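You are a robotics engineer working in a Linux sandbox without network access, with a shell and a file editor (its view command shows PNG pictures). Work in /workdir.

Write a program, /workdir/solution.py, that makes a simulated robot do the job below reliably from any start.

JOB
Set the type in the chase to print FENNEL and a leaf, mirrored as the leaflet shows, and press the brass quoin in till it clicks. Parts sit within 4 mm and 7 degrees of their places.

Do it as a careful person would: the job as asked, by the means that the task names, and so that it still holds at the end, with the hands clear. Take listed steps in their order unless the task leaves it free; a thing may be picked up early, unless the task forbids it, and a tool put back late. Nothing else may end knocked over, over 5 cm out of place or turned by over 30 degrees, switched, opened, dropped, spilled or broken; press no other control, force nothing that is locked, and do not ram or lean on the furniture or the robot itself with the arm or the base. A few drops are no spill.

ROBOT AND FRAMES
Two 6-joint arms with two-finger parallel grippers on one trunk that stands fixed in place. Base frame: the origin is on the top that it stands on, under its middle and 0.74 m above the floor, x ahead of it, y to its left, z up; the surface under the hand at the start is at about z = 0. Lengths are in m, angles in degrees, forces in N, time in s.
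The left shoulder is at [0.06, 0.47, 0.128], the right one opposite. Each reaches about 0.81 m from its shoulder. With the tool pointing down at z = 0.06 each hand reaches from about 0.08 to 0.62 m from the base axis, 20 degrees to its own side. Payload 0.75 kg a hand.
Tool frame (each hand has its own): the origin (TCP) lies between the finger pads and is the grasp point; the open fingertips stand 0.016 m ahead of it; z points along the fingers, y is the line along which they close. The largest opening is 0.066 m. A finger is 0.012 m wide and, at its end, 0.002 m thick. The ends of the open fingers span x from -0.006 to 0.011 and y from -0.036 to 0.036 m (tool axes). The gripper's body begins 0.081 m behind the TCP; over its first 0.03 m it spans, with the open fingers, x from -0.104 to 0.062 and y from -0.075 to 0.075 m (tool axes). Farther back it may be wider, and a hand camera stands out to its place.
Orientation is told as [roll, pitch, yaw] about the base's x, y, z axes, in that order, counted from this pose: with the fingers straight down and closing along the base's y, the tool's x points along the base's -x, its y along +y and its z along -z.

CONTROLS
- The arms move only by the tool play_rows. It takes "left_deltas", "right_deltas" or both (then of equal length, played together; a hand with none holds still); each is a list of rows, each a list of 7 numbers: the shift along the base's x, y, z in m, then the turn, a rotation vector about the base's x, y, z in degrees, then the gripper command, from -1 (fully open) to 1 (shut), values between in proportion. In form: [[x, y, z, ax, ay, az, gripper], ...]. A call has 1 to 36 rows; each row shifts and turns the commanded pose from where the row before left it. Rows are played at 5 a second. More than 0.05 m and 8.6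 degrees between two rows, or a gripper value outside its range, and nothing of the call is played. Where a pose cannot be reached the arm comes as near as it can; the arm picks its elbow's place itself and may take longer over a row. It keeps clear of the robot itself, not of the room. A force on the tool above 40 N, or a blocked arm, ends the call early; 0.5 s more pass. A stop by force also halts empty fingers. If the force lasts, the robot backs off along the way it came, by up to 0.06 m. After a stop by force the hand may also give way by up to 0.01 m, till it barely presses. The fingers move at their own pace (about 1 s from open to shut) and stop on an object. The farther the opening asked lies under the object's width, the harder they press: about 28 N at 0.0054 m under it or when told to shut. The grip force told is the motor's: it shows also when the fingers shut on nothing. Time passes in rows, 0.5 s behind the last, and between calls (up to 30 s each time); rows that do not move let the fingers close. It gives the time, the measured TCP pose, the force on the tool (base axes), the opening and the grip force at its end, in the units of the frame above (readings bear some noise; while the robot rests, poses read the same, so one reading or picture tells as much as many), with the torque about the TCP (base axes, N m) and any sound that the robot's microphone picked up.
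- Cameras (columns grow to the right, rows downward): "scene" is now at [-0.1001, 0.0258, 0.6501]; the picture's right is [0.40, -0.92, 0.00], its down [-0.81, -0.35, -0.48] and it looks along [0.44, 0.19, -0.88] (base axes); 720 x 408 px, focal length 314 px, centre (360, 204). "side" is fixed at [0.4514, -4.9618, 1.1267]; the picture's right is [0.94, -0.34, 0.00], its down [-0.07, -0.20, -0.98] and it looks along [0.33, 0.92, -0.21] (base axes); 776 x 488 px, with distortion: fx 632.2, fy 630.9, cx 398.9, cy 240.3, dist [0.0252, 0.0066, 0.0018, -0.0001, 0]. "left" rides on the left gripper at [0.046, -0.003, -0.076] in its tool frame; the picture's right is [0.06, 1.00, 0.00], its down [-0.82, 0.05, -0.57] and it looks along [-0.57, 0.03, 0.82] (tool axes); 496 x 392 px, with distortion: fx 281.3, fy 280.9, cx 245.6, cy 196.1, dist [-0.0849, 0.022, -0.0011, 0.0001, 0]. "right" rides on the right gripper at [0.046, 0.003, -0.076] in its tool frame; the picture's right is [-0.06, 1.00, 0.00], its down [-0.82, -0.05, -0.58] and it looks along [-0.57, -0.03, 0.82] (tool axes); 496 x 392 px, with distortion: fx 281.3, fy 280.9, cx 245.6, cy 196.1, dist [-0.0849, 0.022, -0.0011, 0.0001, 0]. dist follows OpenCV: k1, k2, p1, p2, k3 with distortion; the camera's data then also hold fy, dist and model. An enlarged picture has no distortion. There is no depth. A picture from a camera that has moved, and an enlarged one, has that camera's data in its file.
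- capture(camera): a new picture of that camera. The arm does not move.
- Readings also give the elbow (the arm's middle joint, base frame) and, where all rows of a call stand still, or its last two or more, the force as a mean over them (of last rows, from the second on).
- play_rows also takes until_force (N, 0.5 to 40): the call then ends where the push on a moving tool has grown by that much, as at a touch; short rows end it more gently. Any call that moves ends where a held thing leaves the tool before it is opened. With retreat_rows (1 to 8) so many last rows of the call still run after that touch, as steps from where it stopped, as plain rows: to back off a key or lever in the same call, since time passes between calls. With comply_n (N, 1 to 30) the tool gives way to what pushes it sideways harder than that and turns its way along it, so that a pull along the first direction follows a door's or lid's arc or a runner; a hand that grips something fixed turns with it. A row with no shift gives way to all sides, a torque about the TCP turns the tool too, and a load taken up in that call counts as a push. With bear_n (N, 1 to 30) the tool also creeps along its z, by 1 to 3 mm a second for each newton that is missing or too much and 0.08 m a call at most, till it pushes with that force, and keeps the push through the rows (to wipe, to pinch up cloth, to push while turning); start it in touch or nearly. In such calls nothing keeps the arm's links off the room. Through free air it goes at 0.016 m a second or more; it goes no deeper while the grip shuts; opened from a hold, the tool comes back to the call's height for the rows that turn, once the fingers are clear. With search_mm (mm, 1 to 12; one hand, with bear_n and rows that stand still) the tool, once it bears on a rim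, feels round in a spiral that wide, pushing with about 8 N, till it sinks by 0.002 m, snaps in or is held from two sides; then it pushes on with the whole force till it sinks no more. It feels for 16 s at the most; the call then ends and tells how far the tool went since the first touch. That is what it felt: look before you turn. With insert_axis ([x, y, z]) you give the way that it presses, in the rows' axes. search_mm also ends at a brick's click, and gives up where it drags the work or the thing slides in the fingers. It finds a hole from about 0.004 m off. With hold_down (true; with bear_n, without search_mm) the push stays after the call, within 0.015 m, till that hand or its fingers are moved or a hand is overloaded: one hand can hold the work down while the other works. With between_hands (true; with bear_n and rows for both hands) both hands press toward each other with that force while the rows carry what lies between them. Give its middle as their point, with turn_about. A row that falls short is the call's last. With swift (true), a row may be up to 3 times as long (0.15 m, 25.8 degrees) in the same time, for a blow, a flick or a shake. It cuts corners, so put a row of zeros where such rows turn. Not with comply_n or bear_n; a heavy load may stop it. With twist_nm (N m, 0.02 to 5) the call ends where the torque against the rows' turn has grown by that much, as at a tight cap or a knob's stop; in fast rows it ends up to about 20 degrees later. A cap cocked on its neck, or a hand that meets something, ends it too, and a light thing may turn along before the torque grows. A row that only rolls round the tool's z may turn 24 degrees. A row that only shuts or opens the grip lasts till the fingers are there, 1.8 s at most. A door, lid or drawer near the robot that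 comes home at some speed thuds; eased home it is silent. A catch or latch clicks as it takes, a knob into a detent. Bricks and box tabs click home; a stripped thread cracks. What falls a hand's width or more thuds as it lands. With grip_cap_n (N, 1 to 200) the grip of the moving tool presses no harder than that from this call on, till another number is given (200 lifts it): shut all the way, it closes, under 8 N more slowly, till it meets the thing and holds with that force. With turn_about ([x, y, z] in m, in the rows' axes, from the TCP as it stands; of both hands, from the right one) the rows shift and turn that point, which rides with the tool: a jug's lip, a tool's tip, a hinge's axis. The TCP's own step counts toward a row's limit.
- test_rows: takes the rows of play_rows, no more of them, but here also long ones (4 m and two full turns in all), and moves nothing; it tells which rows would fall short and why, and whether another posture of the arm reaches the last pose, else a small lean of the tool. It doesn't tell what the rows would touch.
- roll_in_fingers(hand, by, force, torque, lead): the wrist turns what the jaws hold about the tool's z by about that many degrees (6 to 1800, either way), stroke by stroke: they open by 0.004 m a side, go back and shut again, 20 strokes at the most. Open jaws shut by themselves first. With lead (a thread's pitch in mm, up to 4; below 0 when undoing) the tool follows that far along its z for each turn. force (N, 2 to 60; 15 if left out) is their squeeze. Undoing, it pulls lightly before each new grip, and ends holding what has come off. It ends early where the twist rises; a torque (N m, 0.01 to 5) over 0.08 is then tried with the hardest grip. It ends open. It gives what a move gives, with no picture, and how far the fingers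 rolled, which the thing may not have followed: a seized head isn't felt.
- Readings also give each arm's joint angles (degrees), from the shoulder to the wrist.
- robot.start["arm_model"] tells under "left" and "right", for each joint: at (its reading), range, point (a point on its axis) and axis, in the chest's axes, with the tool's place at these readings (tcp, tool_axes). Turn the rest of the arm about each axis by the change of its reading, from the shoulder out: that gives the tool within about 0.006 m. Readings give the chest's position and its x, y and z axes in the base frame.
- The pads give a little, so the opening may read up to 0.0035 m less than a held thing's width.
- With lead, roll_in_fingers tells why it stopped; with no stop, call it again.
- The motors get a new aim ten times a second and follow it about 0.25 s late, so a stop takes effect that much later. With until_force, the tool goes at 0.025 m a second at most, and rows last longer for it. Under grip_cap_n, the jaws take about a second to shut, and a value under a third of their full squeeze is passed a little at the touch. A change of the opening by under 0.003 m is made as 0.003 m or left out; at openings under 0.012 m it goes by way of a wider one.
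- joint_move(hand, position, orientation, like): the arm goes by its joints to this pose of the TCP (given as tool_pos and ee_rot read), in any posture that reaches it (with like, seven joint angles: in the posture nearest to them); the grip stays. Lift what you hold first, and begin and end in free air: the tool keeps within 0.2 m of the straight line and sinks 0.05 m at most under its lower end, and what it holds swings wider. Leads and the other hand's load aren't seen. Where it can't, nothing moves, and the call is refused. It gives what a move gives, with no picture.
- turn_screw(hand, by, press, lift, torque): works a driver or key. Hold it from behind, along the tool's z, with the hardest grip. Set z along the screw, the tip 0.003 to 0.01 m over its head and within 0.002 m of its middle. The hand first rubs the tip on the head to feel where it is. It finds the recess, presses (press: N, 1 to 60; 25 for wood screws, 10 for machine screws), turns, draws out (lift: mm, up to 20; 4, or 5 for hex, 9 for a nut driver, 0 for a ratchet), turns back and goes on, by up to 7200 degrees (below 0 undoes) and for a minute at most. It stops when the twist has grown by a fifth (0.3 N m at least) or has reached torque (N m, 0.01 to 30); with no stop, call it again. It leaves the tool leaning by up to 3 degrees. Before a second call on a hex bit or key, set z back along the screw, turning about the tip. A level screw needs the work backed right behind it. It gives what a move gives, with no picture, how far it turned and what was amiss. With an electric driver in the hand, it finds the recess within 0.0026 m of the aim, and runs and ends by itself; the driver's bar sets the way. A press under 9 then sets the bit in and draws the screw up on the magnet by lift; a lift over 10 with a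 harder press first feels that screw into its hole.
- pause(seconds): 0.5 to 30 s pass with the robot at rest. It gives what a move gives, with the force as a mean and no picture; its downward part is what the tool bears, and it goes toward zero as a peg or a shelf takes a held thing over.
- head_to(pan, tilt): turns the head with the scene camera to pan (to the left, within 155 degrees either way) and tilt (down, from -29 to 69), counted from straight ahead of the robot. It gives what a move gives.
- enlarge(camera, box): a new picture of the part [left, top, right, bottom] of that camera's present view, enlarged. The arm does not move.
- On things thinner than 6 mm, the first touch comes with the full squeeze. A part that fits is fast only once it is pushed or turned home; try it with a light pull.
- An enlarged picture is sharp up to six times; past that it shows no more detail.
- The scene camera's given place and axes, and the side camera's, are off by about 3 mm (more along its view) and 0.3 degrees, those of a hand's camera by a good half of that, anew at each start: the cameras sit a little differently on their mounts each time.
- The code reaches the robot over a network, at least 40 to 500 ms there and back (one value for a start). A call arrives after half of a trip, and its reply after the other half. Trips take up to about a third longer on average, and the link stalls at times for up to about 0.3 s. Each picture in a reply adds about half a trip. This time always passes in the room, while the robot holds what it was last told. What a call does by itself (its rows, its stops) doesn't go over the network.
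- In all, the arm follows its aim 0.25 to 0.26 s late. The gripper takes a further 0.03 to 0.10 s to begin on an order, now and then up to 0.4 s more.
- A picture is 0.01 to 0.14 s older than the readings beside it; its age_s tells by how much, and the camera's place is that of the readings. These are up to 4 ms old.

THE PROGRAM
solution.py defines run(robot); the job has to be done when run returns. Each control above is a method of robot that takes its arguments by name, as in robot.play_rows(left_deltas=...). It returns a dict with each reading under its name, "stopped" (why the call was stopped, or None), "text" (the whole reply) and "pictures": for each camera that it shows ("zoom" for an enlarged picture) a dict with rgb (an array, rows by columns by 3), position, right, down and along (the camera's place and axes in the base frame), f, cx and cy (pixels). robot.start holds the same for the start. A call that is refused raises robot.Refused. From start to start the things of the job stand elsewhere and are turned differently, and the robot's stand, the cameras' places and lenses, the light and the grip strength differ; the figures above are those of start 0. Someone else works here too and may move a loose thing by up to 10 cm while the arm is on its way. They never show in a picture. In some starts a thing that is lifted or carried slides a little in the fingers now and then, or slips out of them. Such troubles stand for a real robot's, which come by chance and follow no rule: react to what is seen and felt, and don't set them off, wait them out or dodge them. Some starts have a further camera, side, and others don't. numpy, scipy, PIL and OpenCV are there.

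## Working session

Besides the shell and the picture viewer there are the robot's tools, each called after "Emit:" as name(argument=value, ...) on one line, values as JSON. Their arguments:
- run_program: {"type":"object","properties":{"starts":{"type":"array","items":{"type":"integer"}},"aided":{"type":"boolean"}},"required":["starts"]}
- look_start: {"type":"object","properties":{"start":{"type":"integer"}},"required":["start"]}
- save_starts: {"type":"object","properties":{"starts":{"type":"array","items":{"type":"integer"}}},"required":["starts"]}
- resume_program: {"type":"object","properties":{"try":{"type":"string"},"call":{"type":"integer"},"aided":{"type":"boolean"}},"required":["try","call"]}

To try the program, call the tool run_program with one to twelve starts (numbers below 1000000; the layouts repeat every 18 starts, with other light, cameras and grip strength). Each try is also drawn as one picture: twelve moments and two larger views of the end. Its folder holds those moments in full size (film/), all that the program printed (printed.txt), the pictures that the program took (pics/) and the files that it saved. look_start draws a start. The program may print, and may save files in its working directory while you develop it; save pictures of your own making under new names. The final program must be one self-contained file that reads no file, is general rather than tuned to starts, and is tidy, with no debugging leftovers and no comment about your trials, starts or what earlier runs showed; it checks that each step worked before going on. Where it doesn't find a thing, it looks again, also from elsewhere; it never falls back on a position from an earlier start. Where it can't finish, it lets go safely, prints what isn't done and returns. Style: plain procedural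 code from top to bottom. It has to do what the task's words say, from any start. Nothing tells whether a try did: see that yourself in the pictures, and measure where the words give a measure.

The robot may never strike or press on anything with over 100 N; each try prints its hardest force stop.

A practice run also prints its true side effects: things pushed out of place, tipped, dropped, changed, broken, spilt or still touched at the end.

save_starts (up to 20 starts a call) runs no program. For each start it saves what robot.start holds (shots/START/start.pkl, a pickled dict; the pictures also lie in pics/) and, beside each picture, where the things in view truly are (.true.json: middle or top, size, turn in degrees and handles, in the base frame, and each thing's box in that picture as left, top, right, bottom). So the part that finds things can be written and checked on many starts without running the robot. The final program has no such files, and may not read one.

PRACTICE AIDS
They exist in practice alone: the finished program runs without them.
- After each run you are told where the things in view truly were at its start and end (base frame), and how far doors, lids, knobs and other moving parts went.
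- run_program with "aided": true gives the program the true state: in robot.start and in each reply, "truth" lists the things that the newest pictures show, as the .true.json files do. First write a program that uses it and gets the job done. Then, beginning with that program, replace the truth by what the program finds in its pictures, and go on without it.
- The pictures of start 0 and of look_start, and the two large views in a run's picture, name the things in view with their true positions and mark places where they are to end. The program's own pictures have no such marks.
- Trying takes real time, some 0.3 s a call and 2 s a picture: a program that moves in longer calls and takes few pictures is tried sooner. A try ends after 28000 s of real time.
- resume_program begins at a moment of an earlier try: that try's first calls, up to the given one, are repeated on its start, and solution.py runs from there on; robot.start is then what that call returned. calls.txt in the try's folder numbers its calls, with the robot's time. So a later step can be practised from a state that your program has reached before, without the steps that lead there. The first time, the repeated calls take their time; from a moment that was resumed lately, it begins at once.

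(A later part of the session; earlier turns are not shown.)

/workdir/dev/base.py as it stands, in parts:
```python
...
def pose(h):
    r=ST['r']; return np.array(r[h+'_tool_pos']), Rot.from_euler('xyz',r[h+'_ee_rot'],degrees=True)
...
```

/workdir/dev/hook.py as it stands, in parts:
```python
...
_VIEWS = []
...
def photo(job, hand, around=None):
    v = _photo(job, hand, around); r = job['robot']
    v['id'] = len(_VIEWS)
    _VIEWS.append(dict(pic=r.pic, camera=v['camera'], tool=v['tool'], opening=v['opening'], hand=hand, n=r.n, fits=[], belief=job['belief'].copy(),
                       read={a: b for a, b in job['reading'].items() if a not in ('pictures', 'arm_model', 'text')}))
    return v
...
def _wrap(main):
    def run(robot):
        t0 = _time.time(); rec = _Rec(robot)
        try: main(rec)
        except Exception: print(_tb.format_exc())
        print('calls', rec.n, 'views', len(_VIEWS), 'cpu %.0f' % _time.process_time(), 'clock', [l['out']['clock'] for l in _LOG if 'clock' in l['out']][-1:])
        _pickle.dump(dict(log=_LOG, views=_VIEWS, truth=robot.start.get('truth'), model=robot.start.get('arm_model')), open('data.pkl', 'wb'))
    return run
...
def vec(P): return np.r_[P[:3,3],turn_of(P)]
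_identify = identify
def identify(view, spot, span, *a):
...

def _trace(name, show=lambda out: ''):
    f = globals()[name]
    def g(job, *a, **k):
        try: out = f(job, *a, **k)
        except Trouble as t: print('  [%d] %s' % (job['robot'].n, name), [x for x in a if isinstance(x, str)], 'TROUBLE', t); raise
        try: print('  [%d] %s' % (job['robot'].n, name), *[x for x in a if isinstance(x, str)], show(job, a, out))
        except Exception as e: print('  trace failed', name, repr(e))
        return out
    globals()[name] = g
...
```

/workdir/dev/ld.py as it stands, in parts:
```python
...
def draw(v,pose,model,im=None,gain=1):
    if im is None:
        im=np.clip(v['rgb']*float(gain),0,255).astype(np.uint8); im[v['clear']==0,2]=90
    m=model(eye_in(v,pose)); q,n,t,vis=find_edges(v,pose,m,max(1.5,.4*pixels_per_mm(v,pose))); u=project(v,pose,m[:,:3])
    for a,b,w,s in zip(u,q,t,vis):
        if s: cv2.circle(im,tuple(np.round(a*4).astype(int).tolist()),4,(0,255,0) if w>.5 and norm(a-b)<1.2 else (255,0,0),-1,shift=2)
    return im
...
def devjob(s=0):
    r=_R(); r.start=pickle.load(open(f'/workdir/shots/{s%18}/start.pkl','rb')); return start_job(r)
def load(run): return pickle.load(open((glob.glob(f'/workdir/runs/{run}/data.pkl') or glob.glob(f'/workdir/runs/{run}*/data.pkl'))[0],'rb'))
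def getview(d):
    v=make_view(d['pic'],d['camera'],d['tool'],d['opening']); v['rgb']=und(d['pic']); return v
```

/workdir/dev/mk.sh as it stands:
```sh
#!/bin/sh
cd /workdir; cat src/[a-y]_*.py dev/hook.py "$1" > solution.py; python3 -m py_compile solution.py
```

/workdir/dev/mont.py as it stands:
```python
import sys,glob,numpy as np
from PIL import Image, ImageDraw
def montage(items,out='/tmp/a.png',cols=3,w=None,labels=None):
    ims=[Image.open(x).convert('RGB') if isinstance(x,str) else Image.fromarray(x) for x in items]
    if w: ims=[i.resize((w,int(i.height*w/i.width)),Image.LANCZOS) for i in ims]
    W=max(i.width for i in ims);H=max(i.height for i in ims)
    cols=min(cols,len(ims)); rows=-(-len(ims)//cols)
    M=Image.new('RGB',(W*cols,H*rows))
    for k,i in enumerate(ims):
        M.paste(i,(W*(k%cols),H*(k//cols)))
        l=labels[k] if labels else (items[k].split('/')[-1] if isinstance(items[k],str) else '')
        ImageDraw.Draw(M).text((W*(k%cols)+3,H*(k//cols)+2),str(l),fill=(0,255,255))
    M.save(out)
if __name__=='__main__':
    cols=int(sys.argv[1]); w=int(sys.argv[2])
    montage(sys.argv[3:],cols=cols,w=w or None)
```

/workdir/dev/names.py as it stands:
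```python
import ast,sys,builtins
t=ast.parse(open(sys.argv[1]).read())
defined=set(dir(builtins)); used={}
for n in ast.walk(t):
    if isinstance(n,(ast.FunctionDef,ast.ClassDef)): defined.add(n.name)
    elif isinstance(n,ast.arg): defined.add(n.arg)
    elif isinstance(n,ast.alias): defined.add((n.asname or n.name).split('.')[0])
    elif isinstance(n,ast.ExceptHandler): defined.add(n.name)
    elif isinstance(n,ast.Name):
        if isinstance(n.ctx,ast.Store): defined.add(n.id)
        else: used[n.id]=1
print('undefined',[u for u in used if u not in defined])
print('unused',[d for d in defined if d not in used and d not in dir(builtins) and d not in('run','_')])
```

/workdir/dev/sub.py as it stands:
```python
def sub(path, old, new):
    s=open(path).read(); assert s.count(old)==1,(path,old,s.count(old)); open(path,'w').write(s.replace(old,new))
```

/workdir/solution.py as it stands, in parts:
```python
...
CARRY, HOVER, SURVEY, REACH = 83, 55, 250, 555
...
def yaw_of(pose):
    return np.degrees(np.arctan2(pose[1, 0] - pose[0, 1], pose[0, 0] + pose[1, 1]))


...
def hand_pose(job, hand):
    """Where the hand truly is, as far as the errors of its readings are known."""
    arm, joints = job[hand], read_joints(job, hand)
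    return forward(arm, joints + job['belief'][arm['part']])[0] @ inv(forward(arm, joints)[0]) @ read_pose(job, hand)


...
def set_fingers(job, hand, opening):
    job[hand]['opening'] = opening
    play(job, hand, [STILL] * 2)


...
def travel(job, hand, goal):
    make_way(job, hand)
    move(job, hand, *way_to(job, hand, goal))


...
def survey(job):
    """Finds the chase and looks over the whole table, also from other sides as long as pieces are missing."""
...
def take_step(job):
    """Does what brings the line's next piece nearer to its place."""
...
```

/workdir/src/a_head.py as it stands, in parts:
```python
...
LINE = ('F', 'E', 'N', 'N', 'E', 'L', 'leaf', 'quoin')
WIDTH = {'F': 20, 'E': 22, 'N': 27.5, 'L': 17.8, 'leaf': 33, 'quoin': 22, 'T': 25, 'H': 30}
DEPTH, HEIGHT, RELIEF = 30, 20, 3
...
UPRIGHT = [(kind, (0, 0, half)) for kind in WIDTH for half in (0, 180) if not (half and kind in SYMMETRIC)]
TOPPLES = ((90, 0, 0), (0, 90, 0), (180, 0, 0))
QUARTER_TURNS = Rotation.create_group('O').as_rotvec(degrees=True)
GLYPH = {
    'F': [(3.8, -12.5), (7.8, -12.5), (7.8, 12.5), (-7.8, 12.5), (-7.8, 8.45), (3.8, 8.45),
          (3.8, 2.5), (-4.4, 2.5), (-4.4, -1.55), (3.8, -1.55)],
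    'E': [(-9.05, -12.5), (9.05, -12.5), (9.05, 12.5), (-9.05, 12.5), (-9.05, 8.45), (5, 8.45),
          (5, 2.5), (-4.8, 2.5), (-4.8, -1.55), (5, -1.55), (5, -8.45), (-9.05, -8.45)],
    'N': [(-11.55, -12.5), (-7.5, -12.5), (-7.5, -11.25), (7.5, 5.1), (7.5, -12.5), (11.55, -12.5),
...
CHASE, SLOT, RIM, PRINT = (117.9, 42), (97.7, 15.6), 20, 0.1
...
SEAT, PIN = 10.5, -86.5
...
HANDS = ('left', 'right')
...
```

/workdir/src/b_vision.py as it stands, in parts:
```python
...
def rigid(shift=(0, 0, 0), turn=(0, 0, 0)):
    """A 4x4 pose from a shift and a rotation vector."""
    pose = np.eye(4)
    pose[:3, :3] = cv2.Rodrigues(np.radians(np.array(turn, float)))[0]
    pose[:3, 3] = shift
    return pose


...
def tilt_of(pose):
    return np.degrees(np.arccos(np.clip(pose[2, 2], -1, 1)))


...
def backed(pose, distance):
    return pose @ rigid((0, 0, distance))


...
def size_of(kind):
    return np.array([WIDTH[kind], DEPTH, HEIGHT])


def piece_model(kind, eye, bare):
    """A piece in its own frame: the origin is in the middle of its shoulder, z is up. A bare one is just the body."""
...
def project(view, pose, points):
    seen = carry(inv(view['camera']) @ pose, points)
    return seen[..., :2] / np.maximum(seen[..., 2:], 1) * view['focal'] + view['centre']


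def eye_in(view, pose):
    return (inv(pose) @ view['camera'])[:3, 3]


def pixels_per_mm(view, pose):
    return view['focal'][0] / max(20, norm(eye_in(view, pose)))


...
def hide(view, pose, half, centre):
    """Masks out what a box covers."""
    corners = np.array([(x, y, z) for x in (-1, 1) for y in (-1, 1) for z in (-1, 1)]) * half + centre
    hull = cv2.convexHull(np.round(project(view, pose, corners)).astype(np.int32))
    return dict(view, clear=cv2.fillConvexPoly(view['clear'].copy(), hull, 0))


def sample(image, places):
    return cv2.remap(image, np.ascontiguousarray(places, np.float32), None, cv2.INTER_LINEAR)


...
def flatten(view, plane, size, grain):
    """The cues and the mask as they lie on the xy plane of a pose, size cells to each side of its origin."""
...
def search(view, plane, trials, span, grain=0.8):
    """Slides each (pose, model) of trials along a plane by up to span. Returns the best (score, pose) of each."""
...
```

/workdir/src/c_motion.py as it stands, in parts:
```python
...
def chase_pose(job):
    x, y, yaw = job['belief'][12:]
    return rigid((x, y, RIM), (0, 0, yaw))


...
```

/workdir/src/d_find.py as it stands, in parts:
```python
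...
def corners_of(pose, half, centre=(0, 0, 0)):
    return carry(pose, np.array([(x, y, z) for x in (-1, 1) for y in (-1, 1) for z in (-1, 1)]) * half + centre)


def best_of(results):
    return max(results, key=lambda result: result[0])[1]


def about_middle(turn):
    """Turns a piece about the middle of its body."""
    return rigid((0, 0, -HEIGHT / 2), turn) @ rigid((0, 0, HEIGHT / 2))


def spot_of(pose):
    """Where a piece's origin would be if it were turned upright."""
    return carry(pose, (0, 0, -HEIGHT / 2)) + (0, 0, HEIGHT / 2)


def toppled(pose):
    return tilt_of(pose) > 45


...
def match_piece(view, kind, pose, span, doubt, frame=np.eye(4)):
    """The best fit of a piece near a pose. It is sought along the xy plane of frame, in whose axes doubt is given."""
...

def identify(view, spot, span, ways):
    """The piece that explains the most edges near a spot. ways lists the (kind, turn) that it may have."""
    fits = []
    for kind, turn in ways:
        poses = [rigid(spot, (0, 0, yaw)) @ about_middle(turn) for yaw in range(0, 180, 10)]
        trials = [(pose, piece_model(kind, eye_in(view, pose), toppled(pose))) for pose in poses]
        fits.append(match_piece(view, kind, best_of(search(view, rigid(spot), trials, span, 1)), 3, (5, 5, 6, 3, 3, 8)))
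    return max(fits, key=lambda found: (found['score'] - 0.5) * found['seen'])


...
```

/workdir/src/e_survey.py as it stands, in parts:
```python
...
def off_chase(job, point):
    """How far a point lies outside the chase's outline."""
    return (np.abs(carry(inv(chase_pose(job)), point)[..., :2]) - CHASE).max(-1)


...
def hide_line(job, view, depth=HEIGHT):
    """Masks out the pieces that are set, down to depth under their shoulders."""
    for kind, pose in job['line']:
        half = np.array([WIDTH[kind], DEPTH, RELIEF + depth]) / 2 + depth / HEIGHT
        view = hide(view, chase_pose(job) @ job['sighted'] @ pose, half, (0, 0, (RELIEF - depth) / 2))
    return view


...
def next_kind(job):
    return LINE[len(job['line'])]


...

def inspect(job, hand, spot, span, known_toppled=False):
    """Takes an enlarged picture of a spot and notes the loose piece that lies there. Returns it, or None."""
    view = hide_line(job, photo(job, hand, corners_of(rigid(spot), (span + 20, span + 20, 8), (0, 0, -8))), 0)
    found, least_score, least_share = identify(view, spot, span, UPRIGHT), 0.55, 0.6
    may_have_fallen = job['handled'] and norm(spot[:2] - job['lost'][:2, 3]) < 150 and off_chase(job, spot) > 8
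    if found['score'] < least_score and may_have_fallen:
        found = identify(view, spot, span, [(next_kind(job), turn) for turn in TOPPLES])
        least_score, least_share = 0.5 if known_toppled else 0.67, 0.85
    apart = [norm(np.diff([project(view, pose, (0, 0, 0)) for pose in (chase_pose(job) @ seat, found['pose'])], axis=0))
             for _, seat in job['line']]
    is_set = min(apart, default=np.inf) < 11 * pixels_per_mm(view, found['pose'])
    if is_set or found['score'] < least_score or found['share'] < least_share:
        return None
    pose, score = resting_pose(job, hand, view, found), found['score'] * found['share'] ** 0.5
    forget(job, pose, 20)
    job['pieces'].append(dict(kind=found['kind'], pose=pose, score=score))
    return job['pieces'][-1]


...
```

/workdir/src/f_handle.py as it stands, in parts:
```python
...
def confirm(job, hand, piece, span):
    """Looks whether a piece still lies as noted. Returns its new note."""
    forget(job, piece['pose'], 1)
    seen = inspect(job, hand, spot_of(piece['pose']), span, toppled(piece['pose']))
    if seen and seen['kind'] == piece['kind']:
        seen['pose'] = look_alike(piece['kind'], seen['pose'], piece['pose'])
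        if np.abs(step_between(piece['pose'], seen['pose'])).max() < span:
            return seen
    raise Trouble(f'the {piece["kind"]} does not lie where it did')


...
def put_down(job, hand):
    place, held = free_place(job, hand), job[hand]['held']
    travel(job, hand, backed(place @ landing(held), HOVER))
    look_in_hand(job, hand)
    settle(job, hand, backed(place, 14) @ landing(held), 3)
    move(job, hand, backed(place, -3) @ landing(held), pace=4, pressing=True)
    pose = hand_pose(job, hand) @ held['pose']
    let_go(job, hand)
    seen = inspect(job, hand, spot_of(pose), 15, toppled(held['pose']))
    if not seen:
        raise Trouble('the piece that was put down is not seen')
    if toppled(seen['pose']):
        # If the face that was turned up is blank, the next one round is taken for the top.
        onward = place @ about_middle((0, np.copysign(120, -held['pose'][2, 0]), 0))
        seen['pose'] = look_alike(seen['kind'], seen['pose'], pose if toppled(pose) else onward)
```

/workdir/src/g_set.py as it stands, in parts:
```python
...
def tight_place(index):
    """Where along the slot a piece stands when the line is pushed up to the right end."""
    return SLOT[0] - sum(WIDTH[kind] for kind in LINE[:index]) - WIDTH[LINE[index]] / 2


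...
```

View /tmp/a.png

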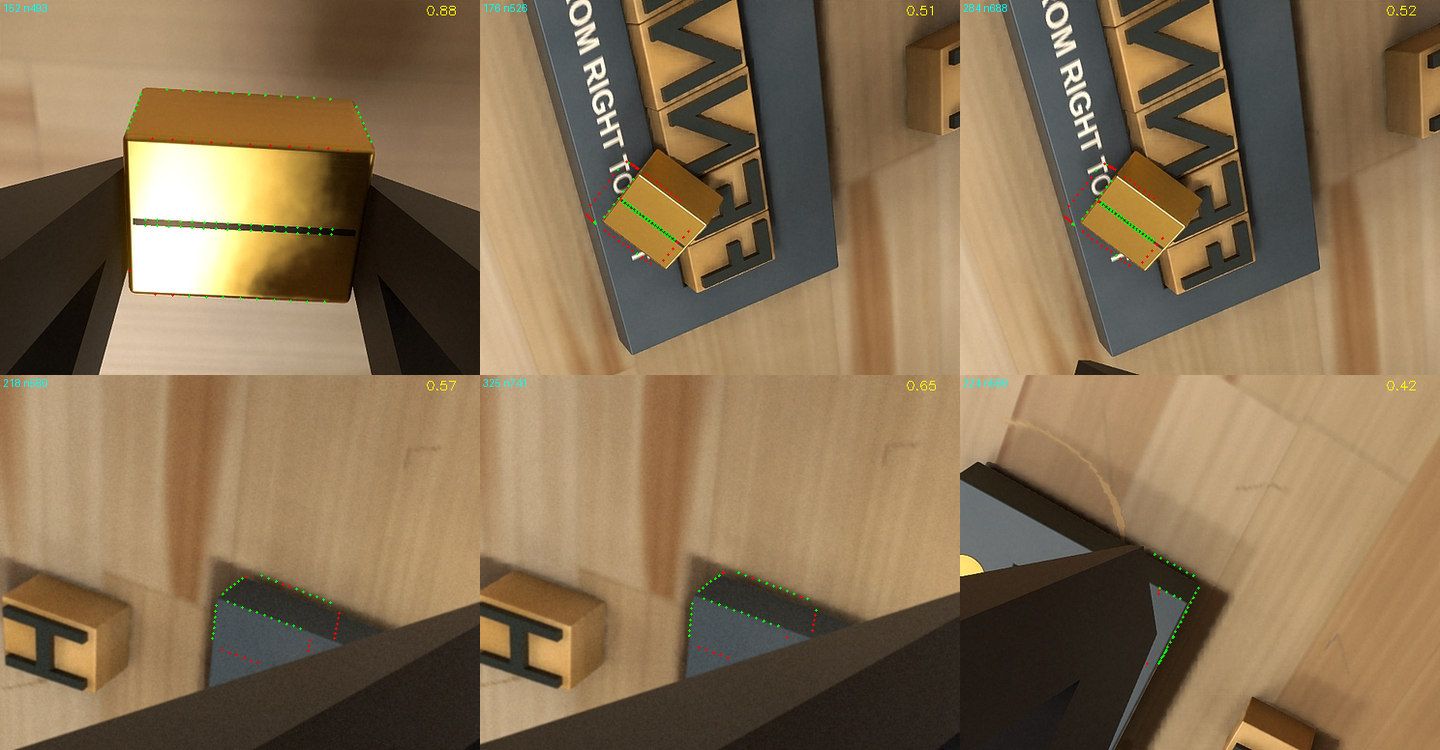

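```bash
cd /workdir && cat > dev/lean0.py <<'EOF'
exec(open('/workdir/dev/ld.py').read())
from multiprocessing import Pool
cv2.setNumThreads(1)
D=load('023_start12'); job=devjob(12)
job['line']=[(k,rigid((tight_place(i),0,SEAT))) for i,k in enumerate(LINE[:7])]
LEANS=[(0,0,0)]+[(t*np.cos(a),t*np.sin(a),0) for t in (16,32) for a in np.radians(range(0,360,45))]
def ident2(view,spot,span,ways,leans,top=4):
    fits=[]
    for kind,turn in ways:
        poses=[rigid(spot,(0,0,yaw))@about_middle(l)@about_middle(turn) for yaw in range(0,180,10) for l in leans]
        trials=[(p,piece_model(kind,eye_in(view,p),toppled(p))) for p in poses]
        res=sorted(search(view,rigid(spot),trials,span,1),key=lambda r:-r[0])[:top]
        fits+=[dict(match_piece(view,kind,p,3,(5,5,8,10,10,8)),vote=s) for s,p in res]
    return max(fits,key=lambda f:(f['score']-0.5)*f['seen'])
def one(i):
    d=D['views'][i]; v=getview(d); job['belief']=d['belief']; t=time.time()
    f=ident2(v,d['ident']['spot'],26,[('quoin',(0,0,0))]+[('quoin',t) for t in TOPPLES],LEANS)
    im=draw(v,f['pose'],lambda e:piece_model('quoin',e,toppled(f['pose'])))
    return i,f,im,time.time()-t
idx=[i for i,d in enumerate(D['views']) if 153<i<262 and 'ident' in d and (job.update(belief=d['belief']) or off_chase(job,d['ident']['spot'])<30)]
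print(len(idx))
with Pool(8) as p: R=p.map(one,idx)
for i,f,im,t in R: print(i,'%.2f %.2f n%d vote %.2f'%(f['score'],f['share'],f['seen'],f['vote']),(spot_of(f['pose'])-(0,0,10)).round(),f['pose'][:3,2].round(2),'%.1fs'%t)
R.sort(key=lambda r:-r[1]['score']*r[1]['share'])
montage([r[2] for r in R[:16]],cols=4,labels=['%d %.2f %.2f'%(r[0],r[1]['score'],r[1]['share']) for r in R[:16]],w=380)
EOF
nproc; OMP_NUM_THREADS=1 OPENBLAS_NUM_THREADS=1 python3 dev/lean0.py
```

```text
2
54
154 0.86 1.00 n68 vote 0.62 [275. 133.  30.] [-0.03 -0.3  -0.95] 6.0s
155 0.80 1.00 n106 vote 0.40 [252.  93.  33.] [-0.59  0.01  0.8 ] 6.2s
156 0.79 1.00 n61 vote 0.61 [275. 137.  34.] [-0.01  0.81 -0.58] 6.0s
158 0.76 1.00 n61 vote 0.67 [275. 216.  23.] [-0.01  1.   -0.03] 6.1s
159 0.84 1.00 n61 vote 0.75 [274. 136.  33.] [-0.01  0.96 -0.29] 6.2s
160 0.90 1.00 n64 vote 0.57 [270. 130.  24.] [ 0.   -0.83  0.56] 6.1s
161 0.69 1.00 n64 vote 0.49 [305. 259.  28.] [0.99 0.02 0.16] 6.0s
163 0.72 1.00 n64 vote 0.71 [280. 160.  28.] [0.94 0.   0.34] 6.2s
164 0.66 1.00 n68 vote 0.71 [274. 215.  24.] [-0.01 -0.   -1.  ] 6.1s
165 0.51 1.00 n68 vote 0.56 [245. 261.  28.] [ 0.03  0.05 -1.  ] 6.2s
167 0.84 1.00 n61 vote 0.73 [277.  67.  28.] [-0.    0.85  0.53] 5.9s
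168 0.90 1.00 n61 vote 0.74 [277.  60.  34.] [0.   0.97 0.23] 6.2s
169 0.56 1.00 n68 vote 0.59 [308.  50.  26.] [0.99 0.   0.17] 6.2s
170 0.53 1.00 n68 vote 0.53 [246.  50.  25.] [ 0.99  0.   -0.11] 6.6s
172 0.63 1.00 n68 vote 0.79 [277.  66.  24.] [ 0.03  0.2  -0.98] 5.9s
173 0.49 1.00 n68 vote 0.54 [242.  47.  28.] [1.   0.04 0.05] 6.2s
174 0.53 1.00 n68 vote 0.47 [274.  34.  37.] [ 0.04  0.33 -0.94] 6.0s
176 0.79 1.00 n106 vote 0.52 [255.  92.  32.] [-0.57  0.02  0.82] 6.2s
177 0.72 1.00 n64 vote 0.57 [277. 111.  35.] [0.98 0.05 0.19] 5.7s
178 0.51 1.00 n57 vote 0.53 [283.  66.  27.] [0.93 0.01 0.36] 6.0s
182 0.68 1.00 n68 vote 0.68 [274. 214.  23.] [-0.03 -0.01 -1.  ] 5.9s
184 0.67 1.00 n68 vote 0.61 [275. 188.  24.] [-0.03  0.29 -0.96] 6.0s
185 0.62 1.00 n68 vote 0.58 [306. 258.  29.] [-0.03  0.06 -1.  ] 5.9s
188 0.80 1.00 n68 vote 0.85 [279.  65.  28.] [ 0.16 -0.09 -0.98] 6.2s
190 0.63 1.00 n68 vote 0.63 [303.  47.  29.] [ 0.17 -0.15 -0.97] 6.1s
191 0.59 1.00 n68 vote 0.64 [246.  51.  28.] [ 0.99 -0.   -0.11] 6.3s
193 0.79 1.00 n106 vote 0.48 [253.  93.  37.] [-0.6   0.01  0.8 ] 6.0s
194 0.80 1.00 n68 vote 0.57 [276. 139.  29.] [0.05 0.98 0.17] 6.4s
195 0.79 1.00 n106 vote 0.49 [253.  94.  36.] [-0.6   0.01  0.8 ] 5.9s
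197 0.91 1.00 n106 vote 0.43 [256.  95.  35.] [-0.61 -0.02  0.79] 6.6s
198 0.85 1.00 n68 vote 0.76 [278. 144.  24.] [-0.01  0.97  0.26] 6.1s
199 0.91 1.00 n61 vote 0.66 [278. 140.  32.] [ 0.02  0.58 -0.81] 6.5s
200 0.49 1.00 n68 vote 0.54 [309.  46.  26.] [ 1.   -0.    0.01] 6.2s
201 0.43 1.00 n57 vote 0.57 [249.  50.  28.] [-0.12 -0.2  -0.97] 5.9s
203 0.72 1.00 n102 vote 0.56 [252.  98.  32.] [-0.59 -0.04  0.81] 6.1s
204 0.73 1.00 n68 vote 0.55 [308.  47.  27.] [-0.    0.35 -0.94] 6.1s
205 0.51 1.00 n68 vote 0.51 [247.  50.  28.] [ 0.96  0.01 -0.27] 6.3s
207 0.87 1.00 n68 vote 0.64 [278. 166.  26.] [0.01 0.94 0.33] 5.6s
208 0.73 1.00 n61 vote 0.71 [278. 228.  29.] [-0.   -0.26 -0.97] 6.5s
209 0.49 1.00 n68 vote 0.56 [305. 248.  28.] [ 0.05  0.47 -0.88] 5.7s
211 0.78 1.00 n61 vote 0.71 [276. 221.  30.] [-0.01  1.   -0.09] 6.3s
212 0.42 1.00 n68 vote 0.52 [306. 263.  29.] [ 1.   -0.01  0.05] 5.9s
213 0.51 1.00 n68 vote 0.52 [248. 257.  30.] [-0.91  0.21  0.37] 6.2s
215 0.76 1.00 n61 vote 0.67 [276. 222.  31.] [ 0.   -0.03 -1.  ] 6.1s
216 0.52 1.00 n68 vote 0.56 [249. 258.  31.] [ 0.91 -0.2  -0.37] 6.4s
218 0.58 0.75 n51 vote 0.43 [294.  32.  28.] [-0.01  1.    0.04] 5.7s
219 0.58 1.00 n68 vote 0.51 [367.  86.   8.] [ 1.   -0.03  0.04] 6.3s
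221 0.80 0.84 n57 vote 0.61 [250.  46.  28.] [ 0.18 -0.14 -0.97] 5.6s
223 0.62 0.95 n61 vote 0.58 [246. 260.  27.] [ 0.14 -0.88  0.45] 2.8s
224 0.96 0.62 n42 vote 0.44 [307. 264.  28.] [ 1.   -0.01 -0.03] 2.2s
227 0.60 0.90 n61 vote 0.53 [310.  52.  29.] [ 1.   -0.02 -0.02] 2.4s
231 0.76 0.94 n60 vote 0.61 [309. 256.  30.] [ 0.99 -0.02  0.16] 2.1s
232 0.57 1.00 n64 vote 0.54 [251. 258.  26.] [-0.   -0.99 -0.12] 2.6s
261 0.84 1.00 n61 vote 0.64 [277. 166.  31.] [-0.    1.    0.01] 1.9s
```

View /tmp/a.png

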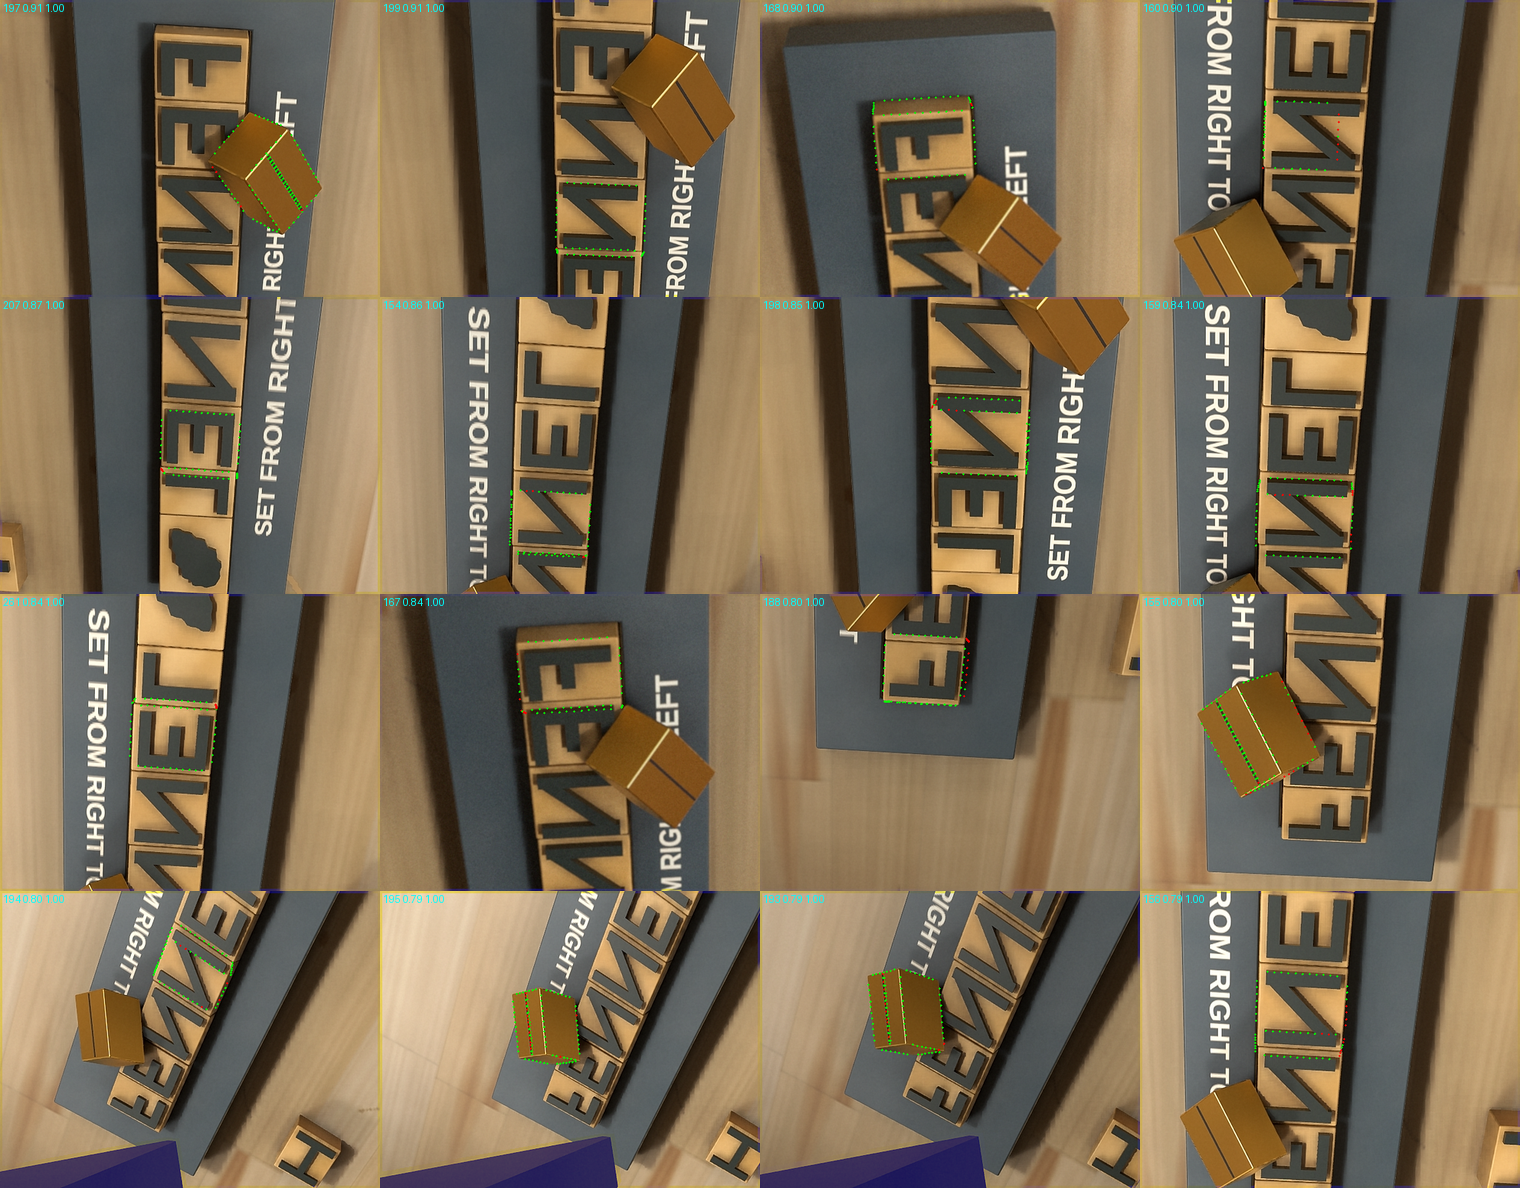

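```bash
cd /workdir && cat > dev/warm0.py <<'EOF'
exec(open('/workdir/dev/ld.py').read())
import os
for r in sorted(glob.glob('/workdir/runs/01[789]_start*')+glob.glob('/workdir/runs/020_start*')):
    if not os.path.exists(r+'/data.pkl') or os.path.getsize(r+'/data.pkl')>2e8: continue
    D=pickle.load(open(r+'/data.pkl','rb')); out=[]
    for hand in HANDS:
        g=[];w=[];s=[];q=[];c=[]
        for d in D['views']:
            if d['hand']!=hand: continue
            f=d.get('ident')
            if f and f['score']>.75 and f['share']>.95:
                v=getview(d); k=f['kind']
                inside=(v['clear']>0)&(hide(v,f['pose'],size_of(k)/2-1,(0,0,-10))['clear']==0)
                top=(v['clear']>0)&(hide(v,f['pose'],(WIDTH[k]/2+.5,15.5,2),(0,0,1.5))['clear']==0)
                if k=='quoin': q.append(np.percentile(v['cues'][inside,0],20))
                else:
                    cu,cl=flatten(v,backed(f['pose'],3),40,.4); gl=cv2.erode(cv2.fillPoly(np.zeros_like(cl),[np.round(np.array(GLYPH[k])/.4+40).astype(np.int32)],1),np.ones((5,5)))
                    g.append(np.median(cu[gl>0,0]))
                    if (inside&~top).sum()>50: s.append(np.percentile(v['cues'][inside&~top,0],20))
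            elif not f and d['fits'] and len(d['fits'][-1]['model'])>400 and d['fits'][-1]['score']>.55 and len(c)<4:
                v=getview(d); P=d['fits'][-1]['pose']; pts=np.array([(x,28,0) for x in range(-100,101,10)]); u=project(v,P,pts)[:,None]
                ok=sample(v['clear'],u)[:,0]>0
                if ok.sum()>5: c.append(np.median(sample(v['cues'],u)[ok,0,0]))
        m=lambda a,f:'%5.2f'%f(a) if a else '    -'
        out.append('%s chase %s glyph %s..%s side %s..%s quoin %s'%(hand[0],m(c,np.median),m(g,np.median),m(g,np.max),m(s,np.min),m(s,np.median),m(q,np.min)))
    print(r[-12:],' | '.join(out))
EOF
python3 dev/warm0.py
```

```text
/017_start10 l chase -0.08 glyph  0.09.. 0.22 side  0.70.. 0.87 quoin  0.77 | r chase -0.05 glyph  0.06.. 0.10 side  0.76.. 0.82 quoin  1.01
/017_start11 l chase -0.03 glyph  0.10.. 0.17 side  0.10.. 0.81 quoin  0.00 | r chase -0.08 glyph  0.07.. 0.10 side  0.73.. 0.81 quoin     -
s/017_start2 l chase -0.13 glyph  0.04.. 0.19 side  0.68.. 0.79 quoin  0.99 | r chase -0.17 glyph -0.02..-0.01 side  0.66.. 0.78 quoin -0.04
s/017_start8 l chase -0.12 glyph  0.04.. 0.40 side  0.54.. 0.77 quoin  0.86 | r chase -0.05 glyph  0.08.. 0.08 side  0.73.. 0.82 quoin  0.89
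/018_start19 l chase  0.01 glyph  0.38.. 0.56 side  0.73.. 1.00 quoin  1.04 | r chase  0.01 glyph  0.15.. 0.19 side  0.80.. 0.84 quoin  1.09
/018_start21 l chase -0.17 glyph -0.02.. 0.10 side  0.61.. 0.73 quoin  0.90 | r chase -0.14 glyph -0.01.. 0.00 side  0.68.. 0.72 quoin  0.39
/018_start22 l chase -0.19 glyph -0.05.. 0.08 side  0.55.. 0.67 quoin  0.87 | r chase -0.09 glyph  0.03.. 0.05 side  0.72.. 0.75 quoin  0.00
/018_start23 l chase  0.05 glyph  0.22.. 0.34 side  0.86.. 0.96 quoin  1.04 | r chase -0.04 glyph  0.11.. 0.18 side  0.79.. 0.84 quoin  0.80
/018_start27 l chase -0.16 glyph  0.00.. 0.08 side  0.65.. 0.75 quoin  0.92 | r chase -0.14 glyph  0.00.. 0.05 side  0.70.. 0.75 quoin  0.00
/018_start30 l chase -0.20 glyph -0.03.. 0.15 side  0.60.. 0.72 quoin  0.78 | r chase -0.19 glyph -0.01.. 0.18 side  0.70.. 0.84 quoin  0.99
/018_start31 l chase -0.06 glyph  0.04.. 0.32 side  0.68.. 0.86 quoin  0.85 | r chase  0.01 glyph  0.14.. 0.21 side  0.81.. 0.93 quoin  0.03
/018_start33 l chase -0.16 glyph -0.02.. 0.21 side  0.62.. 0.70 quoin  0.11 | r chase -0.17 glyph -0.05.. 0.17 side  0.59.. 0.75 quoin     -
/019_start34 l chase -0.17 glyph -0.03.. 0.18 side  0.63.. 0.75 quoin  0.86 | r chase -0.14 glyph -0.01.. 0.04 side  0.68.. 0.72 quoin  0.70
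/019_start35 l chase -0.10 glyph  0.05.. 0.09 side  0.68.. 0.82 quoin  0.67 | r chase -0.13 glyph  0.01.. 0.07 side  0.71.. 0.74 quoin  0.99
/019_start36 l chase -0.08 glyph  0.08.. 0.21 side  0.72.. 0.84 quoin  1.06 | r chase -0.19 glyph -0.02.. 0.05 side  0.67.. 0.71 quoin  0.95
/019_start42 l chase -0.08 glyph  0.05.. 0.12 side  0.70.. 0.79 quoin  0.98 | r chase -0.12 glyph  0.02.. 0.04 side  0.69.. 0.73 quoin     -
/019_start43 l chase -0.03 glyph  0.13.. 0.21 side  0.79.. 0.91 quoin  0.46 | r chase -0.05 glyph  0.11.. 0.12 side  0.82.. 0.89 quoin     -
/019_start50 l chase -0.07 glyph  0.09.. 0.34 side  0.75.. 0.88 quoin  1.01 | r chase -0.04 glyph  0.09.. 0.12 side  0.79.. 0.82 quoin  0.85
020_start101 l chase  0.01 glyph  0.14.. 0.23 side  0.79.. 0.90 quoin  0.06 | r chase -0.14 glyph  0.03.. 0.15 side  0.71.. 0.76 quoin  0.97
020_start102 l chase -0.06 glyph  0.10.. 0.23 side  0.72.. 0.82 quoin  1.04 | r chase -0.12 glyph  0.12.. 0.18 side  0.72.. 0.74 quoin  1.14
020_start103 l chase -0.05 glyph  0.12.. 0.14 side  0.77.. 0.94 quoin  0.90 | r chase -0.02 glyph  0.11.. 0.12 side  0.76.. 0.89 quoin -0.00
020_start104 l chase -0.21 glyph -0.03.. 0.27 side  0.60.. 0.73 quoin  0.87 | r chase -0.10 glyph  0.05.. 0.06 side  0.75.. 0.76 quoin  0.64
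020_start105 l chase  0.00 glyph  0.13.. 0.27 side  0.80.. 0.85 quoin  0.98 | r chase -0.07 glyph  0.05.. 0.20 side  0.72.. 0.81 quoin  1.13
020_start106 l chase  0.39 glyph  0.18.. 0.64 side  0.87.. 1.03 quoin  1.16 | r chase  0.21 glyph -0.00.. 0.31 side  0.68.. 0.81 quoin  0.65
020_start107 l chase -0.14 glyph  0.02.. 0.20 side  0.67.. 0.80 quoin  0.48 | r chase -0.09 glyph  0.06.. 0.08 side  0.66.. 0.79 quoin  1.02
020_start108 l chase -0.02 glyph  0.14.. 0.30 side  0.79.. 0.89 quoin  1.09 | r chase -0.06 glyph  0.10.. 0.28 side  0.78.. 0.84 quoin  1.04
020_start109 l chase -0.16 glyph -0.01.. 0.08 side  0.62.. 0.73 quoin  0.91 | r chase -0.15 glyph -0.01.. 0.01 side  0.70.. 0.71 quoin  0.82
020_start110 l chase -0.05 glyph  0.13.. 0.33 side  0.74.. 0.91 quoin  1.08 | r chase -0.04 glyph  0.10.. 0.10 side  0.78.. 0.81 quoin  0.00
020_start112 l chase -0.02 glyph  0.13.. 0.40 side  0.71.. 0.83 quoin  0.08 | r chase -0.04 glyph  0.07.. 0.07 side  0.75.. 0.80 quoin -0.02
```

```bash
cd /workdir && rm -rf dev/src_023 && cp -r src dev/src_023 && cat > /tmp/e.py <<'EOF'
exec(open('dev/sub.py').read())
sub('src/a_head.py', """QUARTER_TURNS = Rotation.create_group('O').as_rotvec(degrees=True)
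""", """QUARTER_TURNS = Rotation.create_group('O').as_rotvec(degrees=True)
# How a piece may lean that has fallen on something.
SLANTS = [(x, y, 0) for x, y in product(range(-36, 37, 12), repeat=2) if np.hypot(x, y) < 40]
""")
sub('src/d_find.py', '''def identify(view, spot, span, ways):
    """The piece that explains the most edges near a spot. ways lists the (kind, turn) that it may have."""
    fits = []
    for kind, turn in ways:
        poses = [rigid(spot, (0, 0, yaw)) @ about_middle(turn) for yaw in range(0, 180, 10)]
        trials = [(pose, piece_model(kind, eye_in(view, pose), toppled(pose))) for pose in poses]
        fits.append(match_piece(view, kind, best_of(search(view, rigid(spot), trials, span, 1)), 3, (5, 5, 6, 3, 3, 8)))
    return max(fits, key=lambda found: (found['score'] - 0.5) * found['seen'])
''', '''def guess_poses(view, spot, span, kind, turn, slants=((0, 0, 0),)):
    """Poses near a spot that a piece may have with this turn, the likeliest first."""
    poses = [rigid(spot, (0, 0, yaw)) @ about_middle(slant) @ about_middle(turn) for yaw in range(0, 180, 10) for slant in slants]
    trials = [(pose, piece_model(kind, eye_in(view, pose), toppled(pose))) for pose in poses]
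    return [pose for _, pose in sorted(search(view, rigid(spot), trials, span, 1), key=lambda result: -result[0])]


def edges_explained(found):
    return (found['score'] - 0.5) * found['seen']


def identify(view, spot, span, ways):
    """The best fit of a piece that lies level near a spot. ways lists the (kind, turn) that it may have."""
    return max((match_piece(view, kind, guess_poses(view, spot, span, kind, turn)[0], 3, (5, 5, 6, 3, 3, 8))
                for kind, turn in ways), key=edges_explained)


def match_leaning(view, kind, pose):
    """The fit of a piece that may lean. Unless its glyph is up, it has to be filled with the colour of wood or brass."""
    found = match_piece(view, kind, pose, 3, (5, 5, 8, 10, 10, 8))
    if toppled(pose) or kind == 'quoin':
        inside = view['clear'] > hide(view, found['pose'], size_of(kind) / 2 - 1, (0, 0, -HEIGHT / 2))['clear']
        found['score'] -= 2 * max(0, 0.8 - (view['cues'][inside] > (0.45, 5.3)).any(1).sum() / max(1, inside.sum()))
    return found
''')
sub('src/e_survey.py', '''def inspect(job, hand, spot, span, known_toppled=False):
    """Takes an enlarged picture of a spot and notes the loose piece that lies there. Returns it, or None."""
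    view = hide_line(job, photo(job, hand, corners_of(rigid(spot), (span + 20, span + 20, 8), (0, 0, -8))), 0)
    found, least_score, least_share = identify(view, spot, span, UPRIGHT), 0.55, 0.6
    may_have_fallen = job['handled'] and norm(spot[:2] - job['lost'][:2, 3]) < 150 and off_chase(job, spot) > 8
    if found['score'] < least_score and may_have_fallen:
        found = identify(view, spot, span, [(next_kind(job), turn) for turn in TOPPLES])
        least_score, least_share = 0.5 if known_toppled else 0.67, 0.85
    apart = [norm(np.diff([project(view, pose, (0, 0, 0)) for pose in (chase_pose(job) @ seat, found['pose'])], axis=0))
             for _, seat in job['line']]
    is_set = min(apart, default=np.inf) < 11 * pixels_per_mm(view, found['pose'])
    if is_set or found['score'] < least_score or found['share'] < least_share:
        return None
    pose, score''', '''def is_set(job, view, pose):
    """Whether what is seen at this pose is one of the pieces in the line."""
    apart = [norm(project(view, chase_pose(job) @ seat, (0, 0, 0)) - project(view, pose, (0, 0, 0))) for _, seat in job['line']]
    return min(apart, default=np.inf) < 11 * pixels_per_mm(view, pose) and tilt_of(pose) < 15 and pose[2, 3] < RIM + SEAT + 14


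def recognise(job, view, spot, span, noted):
    """The fit of the loose piece at a spot, or None. noted is the pose that it is thought to have, or None."""
    def holds(found, score, share):
        return found['score'] > score and found['share'] > share and not is_set(job, view, found['pose'])

    found = identify(hide_line(job, view, 0), spot, span, UPRIGHT)
    if holds(found, 0.55, 0.6):
        return found
    if not job['handled'] or norm(spot[:2] - job['lost'][:2, 3]) > 150:
        return None
    # The piece that was in the hand may have fallen on another face, or against something.
    kind, leniency = next_kind(job), 0 if noted is None else 0.17
    if off_chase(job, spot) > 25:
        found = identify(view, spot, span, [(kind, turn) for turn in TOPPLES])
        if holds(found, 0.67 - leniency, 0.85):
            return found
    turns = [turn for other, turn in UPRIGHT if other == kind] + list(TOPPLES)
    guesses = [pose for turn in turns for pose in guess_poses(hide_line(job, view), spot, span, kind, turn, SLANTS)[:3]]
    found = max((match_leaning(view, kind, pose) for pose in guesses + [noted] if pose is not None), key=edges_explained)
    return found if holds(found, 0.72 - leniency, 0.85) else None


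def inspect(job, hand, spot, span, noted=None):
    """Takes an enlarged picture of a spot and notes the loose piece that lies there. Returns it, or None."""
    view = photo(job, hand, corners_of(rigid(spot), (span + 20, span + 20, 8), (0, 0, -8)))
    found = recognise(job, view, spot, span, noted)
    if not found:
        return None
    pose, score''')
sub('src/f_handle.py', "seen = inspect(job, hand, spot_of(piece['pose']), span, toppled(piece['pose']))", "seen = inspect(job, hand, spot_of(piece['pose']), span, piece['pose'] if tilt_of(piece['pose']) > 10 else None)")
sub('src/f_handle.py', "seen = inspect(job, hand, spot_of(pose), 15, toppled(held['pose']))", "seen = inspect(job, hand, spot_of(pose), 15, pose if toppled(held['pose']) else None)")
EOF
python3 /tmp/e.py && cat > dev/lean1.py <<'EOF'
exec(open('/workdir/dev/ld.py').read())
from multiprocessing import Pool
cv2.setNumThreads(1)
D=load('023_start12'); job=devjob(12)
job['line']=[(k,rigid((tight_place(i),0,SEAT))) for i,k in enumerate(LINE[:7])]
job['handled']=True; job['lost']=rigid((255,90,80))
_ml=match_leaning; got=[]
def match_leaning(*a): got.append(_ml(*a)); return got[-1]
def one(i):
    d=D['views'][i]; v=getview(d); job['belief']=d['belief']; t=time.time(); got.clear()
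    r=recognise(job,v,d['ident']['spot'],26,None)
    f=r or (max(got,key=edges_explained) if got else None)
    if not f: return None
    im=draw(v,f['pose'],lambda e:piece_model(f['kind'],e,toppled(f['pose'])))
    return i,f,im,time.time()-t,bool(r)
idx=[i for i,d in enumerate(D['views']) if 153<i<262 and 'ident' in d]
with Pool(2) as p: R=[r for r in p.map(one,idx) if r]
for i,f,im,t,ok in R:
    if f['score']>.5: print(i,ok,f['kind'],'%.2f %.2f n%d'%(f['score'],f['share'],f['seen']),(spot_of(f['pose'])-(0,0,10)).round(),f['pose'][:3,2].round(2),'%.1fs'%t)
print(len(R))
R.sort(key=lambda r:-r[1]['score']*r[1]['share'])
montage([r[2] for r in R[:16]],cols=4,labels=['%d %.2f %.2f'%(r[0],r[1]['score'],r[1]['share']) for r in R[:16]],w=330)
EOF
OMP_NUM_THREADS=1 OPENBLAS_NUM_THREADS=1 python3 dev/lean1.py
```

```text
155 True quoin 0.81 1.00 n106 [252.  93.  33.] [-0.6   0.01  0.8 ] 3.1s
156 False quoin 0.63 1.00 n68 [262. 101.  34.] [ 0.87  0.45 -0.21] 3.0s
167 False quoin 0.70 1.00 n102 [254.  97.  34.] [-0.58 -0.02  0.81] 3.1s
168 False quoin 0.63 1.00 n64 [255.  96.  31.] [ 0.63 -0.77  0.14] 3.2s
176 True quoin 0.82 1.00 n99 [254.  93.  36.] [-0.61  0.04  0.79] 3.3s
183 True T 0.97 1.00 n129 [369. 222.  12.] [0.01 0.01 1.  ] 1.0s
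189 True H 0.78 0.89 n139 [372.  83.   9.] [ 0.   -0.02  1.  ] 0.9s
193 True quoin 0.79 1.00 n106 [253.  93.  37.] [-0.6   0.01  0.8 ] 3.7s
195 True quoin 0.79 1.00 n106 [253.  94.  36.] [-0.6   0.01  0.8 ] 3.3s
197 True quoin 0.91 1.00 n106 [256.  95.  35.] [-0.61 -0.02  0.79] 3.7s
203 False quoin 0.66 1.00 n64 [251. 100.  27.] [0.64 0.62 0.46] 3.1s
219 True H 0.70 1.00 n168 [372.  85.   8.] [0. 0. 1.] 1.1s
43
```

```bash
cd /workdir && cat > dev/drop.py <<'EOF'
# practice only: lets pieces fall over the chase before the program's own steps take over
def _drop(job, rng):
    for _ in range(8):
        if job['left']['held']: break
        try: take_step(job)
        except Trouble as t: print('dev trouble', t)
    if not job['left']['held']: return
    end = tight_place(len(job['line']))
    P = chase_pose(job) @ rigid((rng.uniform(end - 25, 100), rng.uniform(-24, 24), CARRY - RIM), (0, 0, rng.uniform(-20, 140)))
    travel(job, 'left', P); held = job['left']['held']
    job['left']['held'] = None; set_fingers(job, 'left', held['span'] + 8); job['lost'] = hand_pose(job, 'left')
    print('DROPPED', held['kind'], vec(inv(chase_pose(job)) @ job['lost']).round())
_set_next = set_next
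def set_next(job):
    if not job['surveyed']: survey(job)
    i = len(job['line']); rng = np.random.default_rng(int(abs(job['belief'][12]) * 1e4) + i)
    if i in _WHICH:
        try: _drop(job, rng)
        except Trouble as t: print('dev trouble', t)
    return _set_next(job)
_WHICH = (2, 3, 4, 5, 6, 7)
_run = run
def main(robot):
    try: _run(robot)
    finally: print(('.' * 150 + '\n') * 14, end='')
run = _wrap(main)
EOF
cat > /tmp/e.py <<'EOF'
exec(open('dev/sub.py').read())
s=open('dev/hook.py').read()
a=s.index('_identify = identify'); b=s.index('def _trace')
s=s[:a]+'''_got = []
_identify, _match_leaning, _recognise = identify, match_leaning, recognise
def identify(*a): _got.append(_identify(*a)); return _got[-1]
def match_leaning(*a): _got.append(_match_leaning(*a)); return _got[-1]
def recognise(job, view, spot, span, noted):
    _got.clear(); r = _recognise(job, view, spot, span, noted); f = r or max(_got, key=edges_explained)
    _VIEWS[view['id']]['ident'] = dict(f, spot=spot, span=span, noted=noted, ok=bool(r), line=list(job['line']), sighted=job['sighted'], lost=job['lost'], handled=job['handled'])
    _VIEWS[view['id']]['fits'] = [dict(f, model=piece_model(f['kind'], eye_in(view, f['pose']), toppled(f['pose'])), clear=np.packbits(view['clear']))]
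    if r or f['score'] > 0.5:
        print('   v%d %s %s %.2f %.2f' % (view['id'], 'ident' if r else 'no', f['kind'], f['score'], f['share']), spot_of(f['pose']).round(1), 'yaw %.0f' % yaw_of(f['pose']) if tilt_of(f['pose']) < 10 else 'top %s long %s' % (f['pose'][:3, 2].round(1), f['pose'][:3, 1].round(1)), 'off %.0f' % norm(spot[:2] - f['pose'][:2, 3]), 'n%d' % len(_got))
    return r

'''+s[b:]
open('dev/hook.py','w').write(s)
EOF
python3 /tmp/e.py; sh dev/mk.sh dev/drop.py && python3 dev/names.py solution.py
```

```text
undefined []
unused ['__getattr__', '_truth', 't0', None, '__init__']
```

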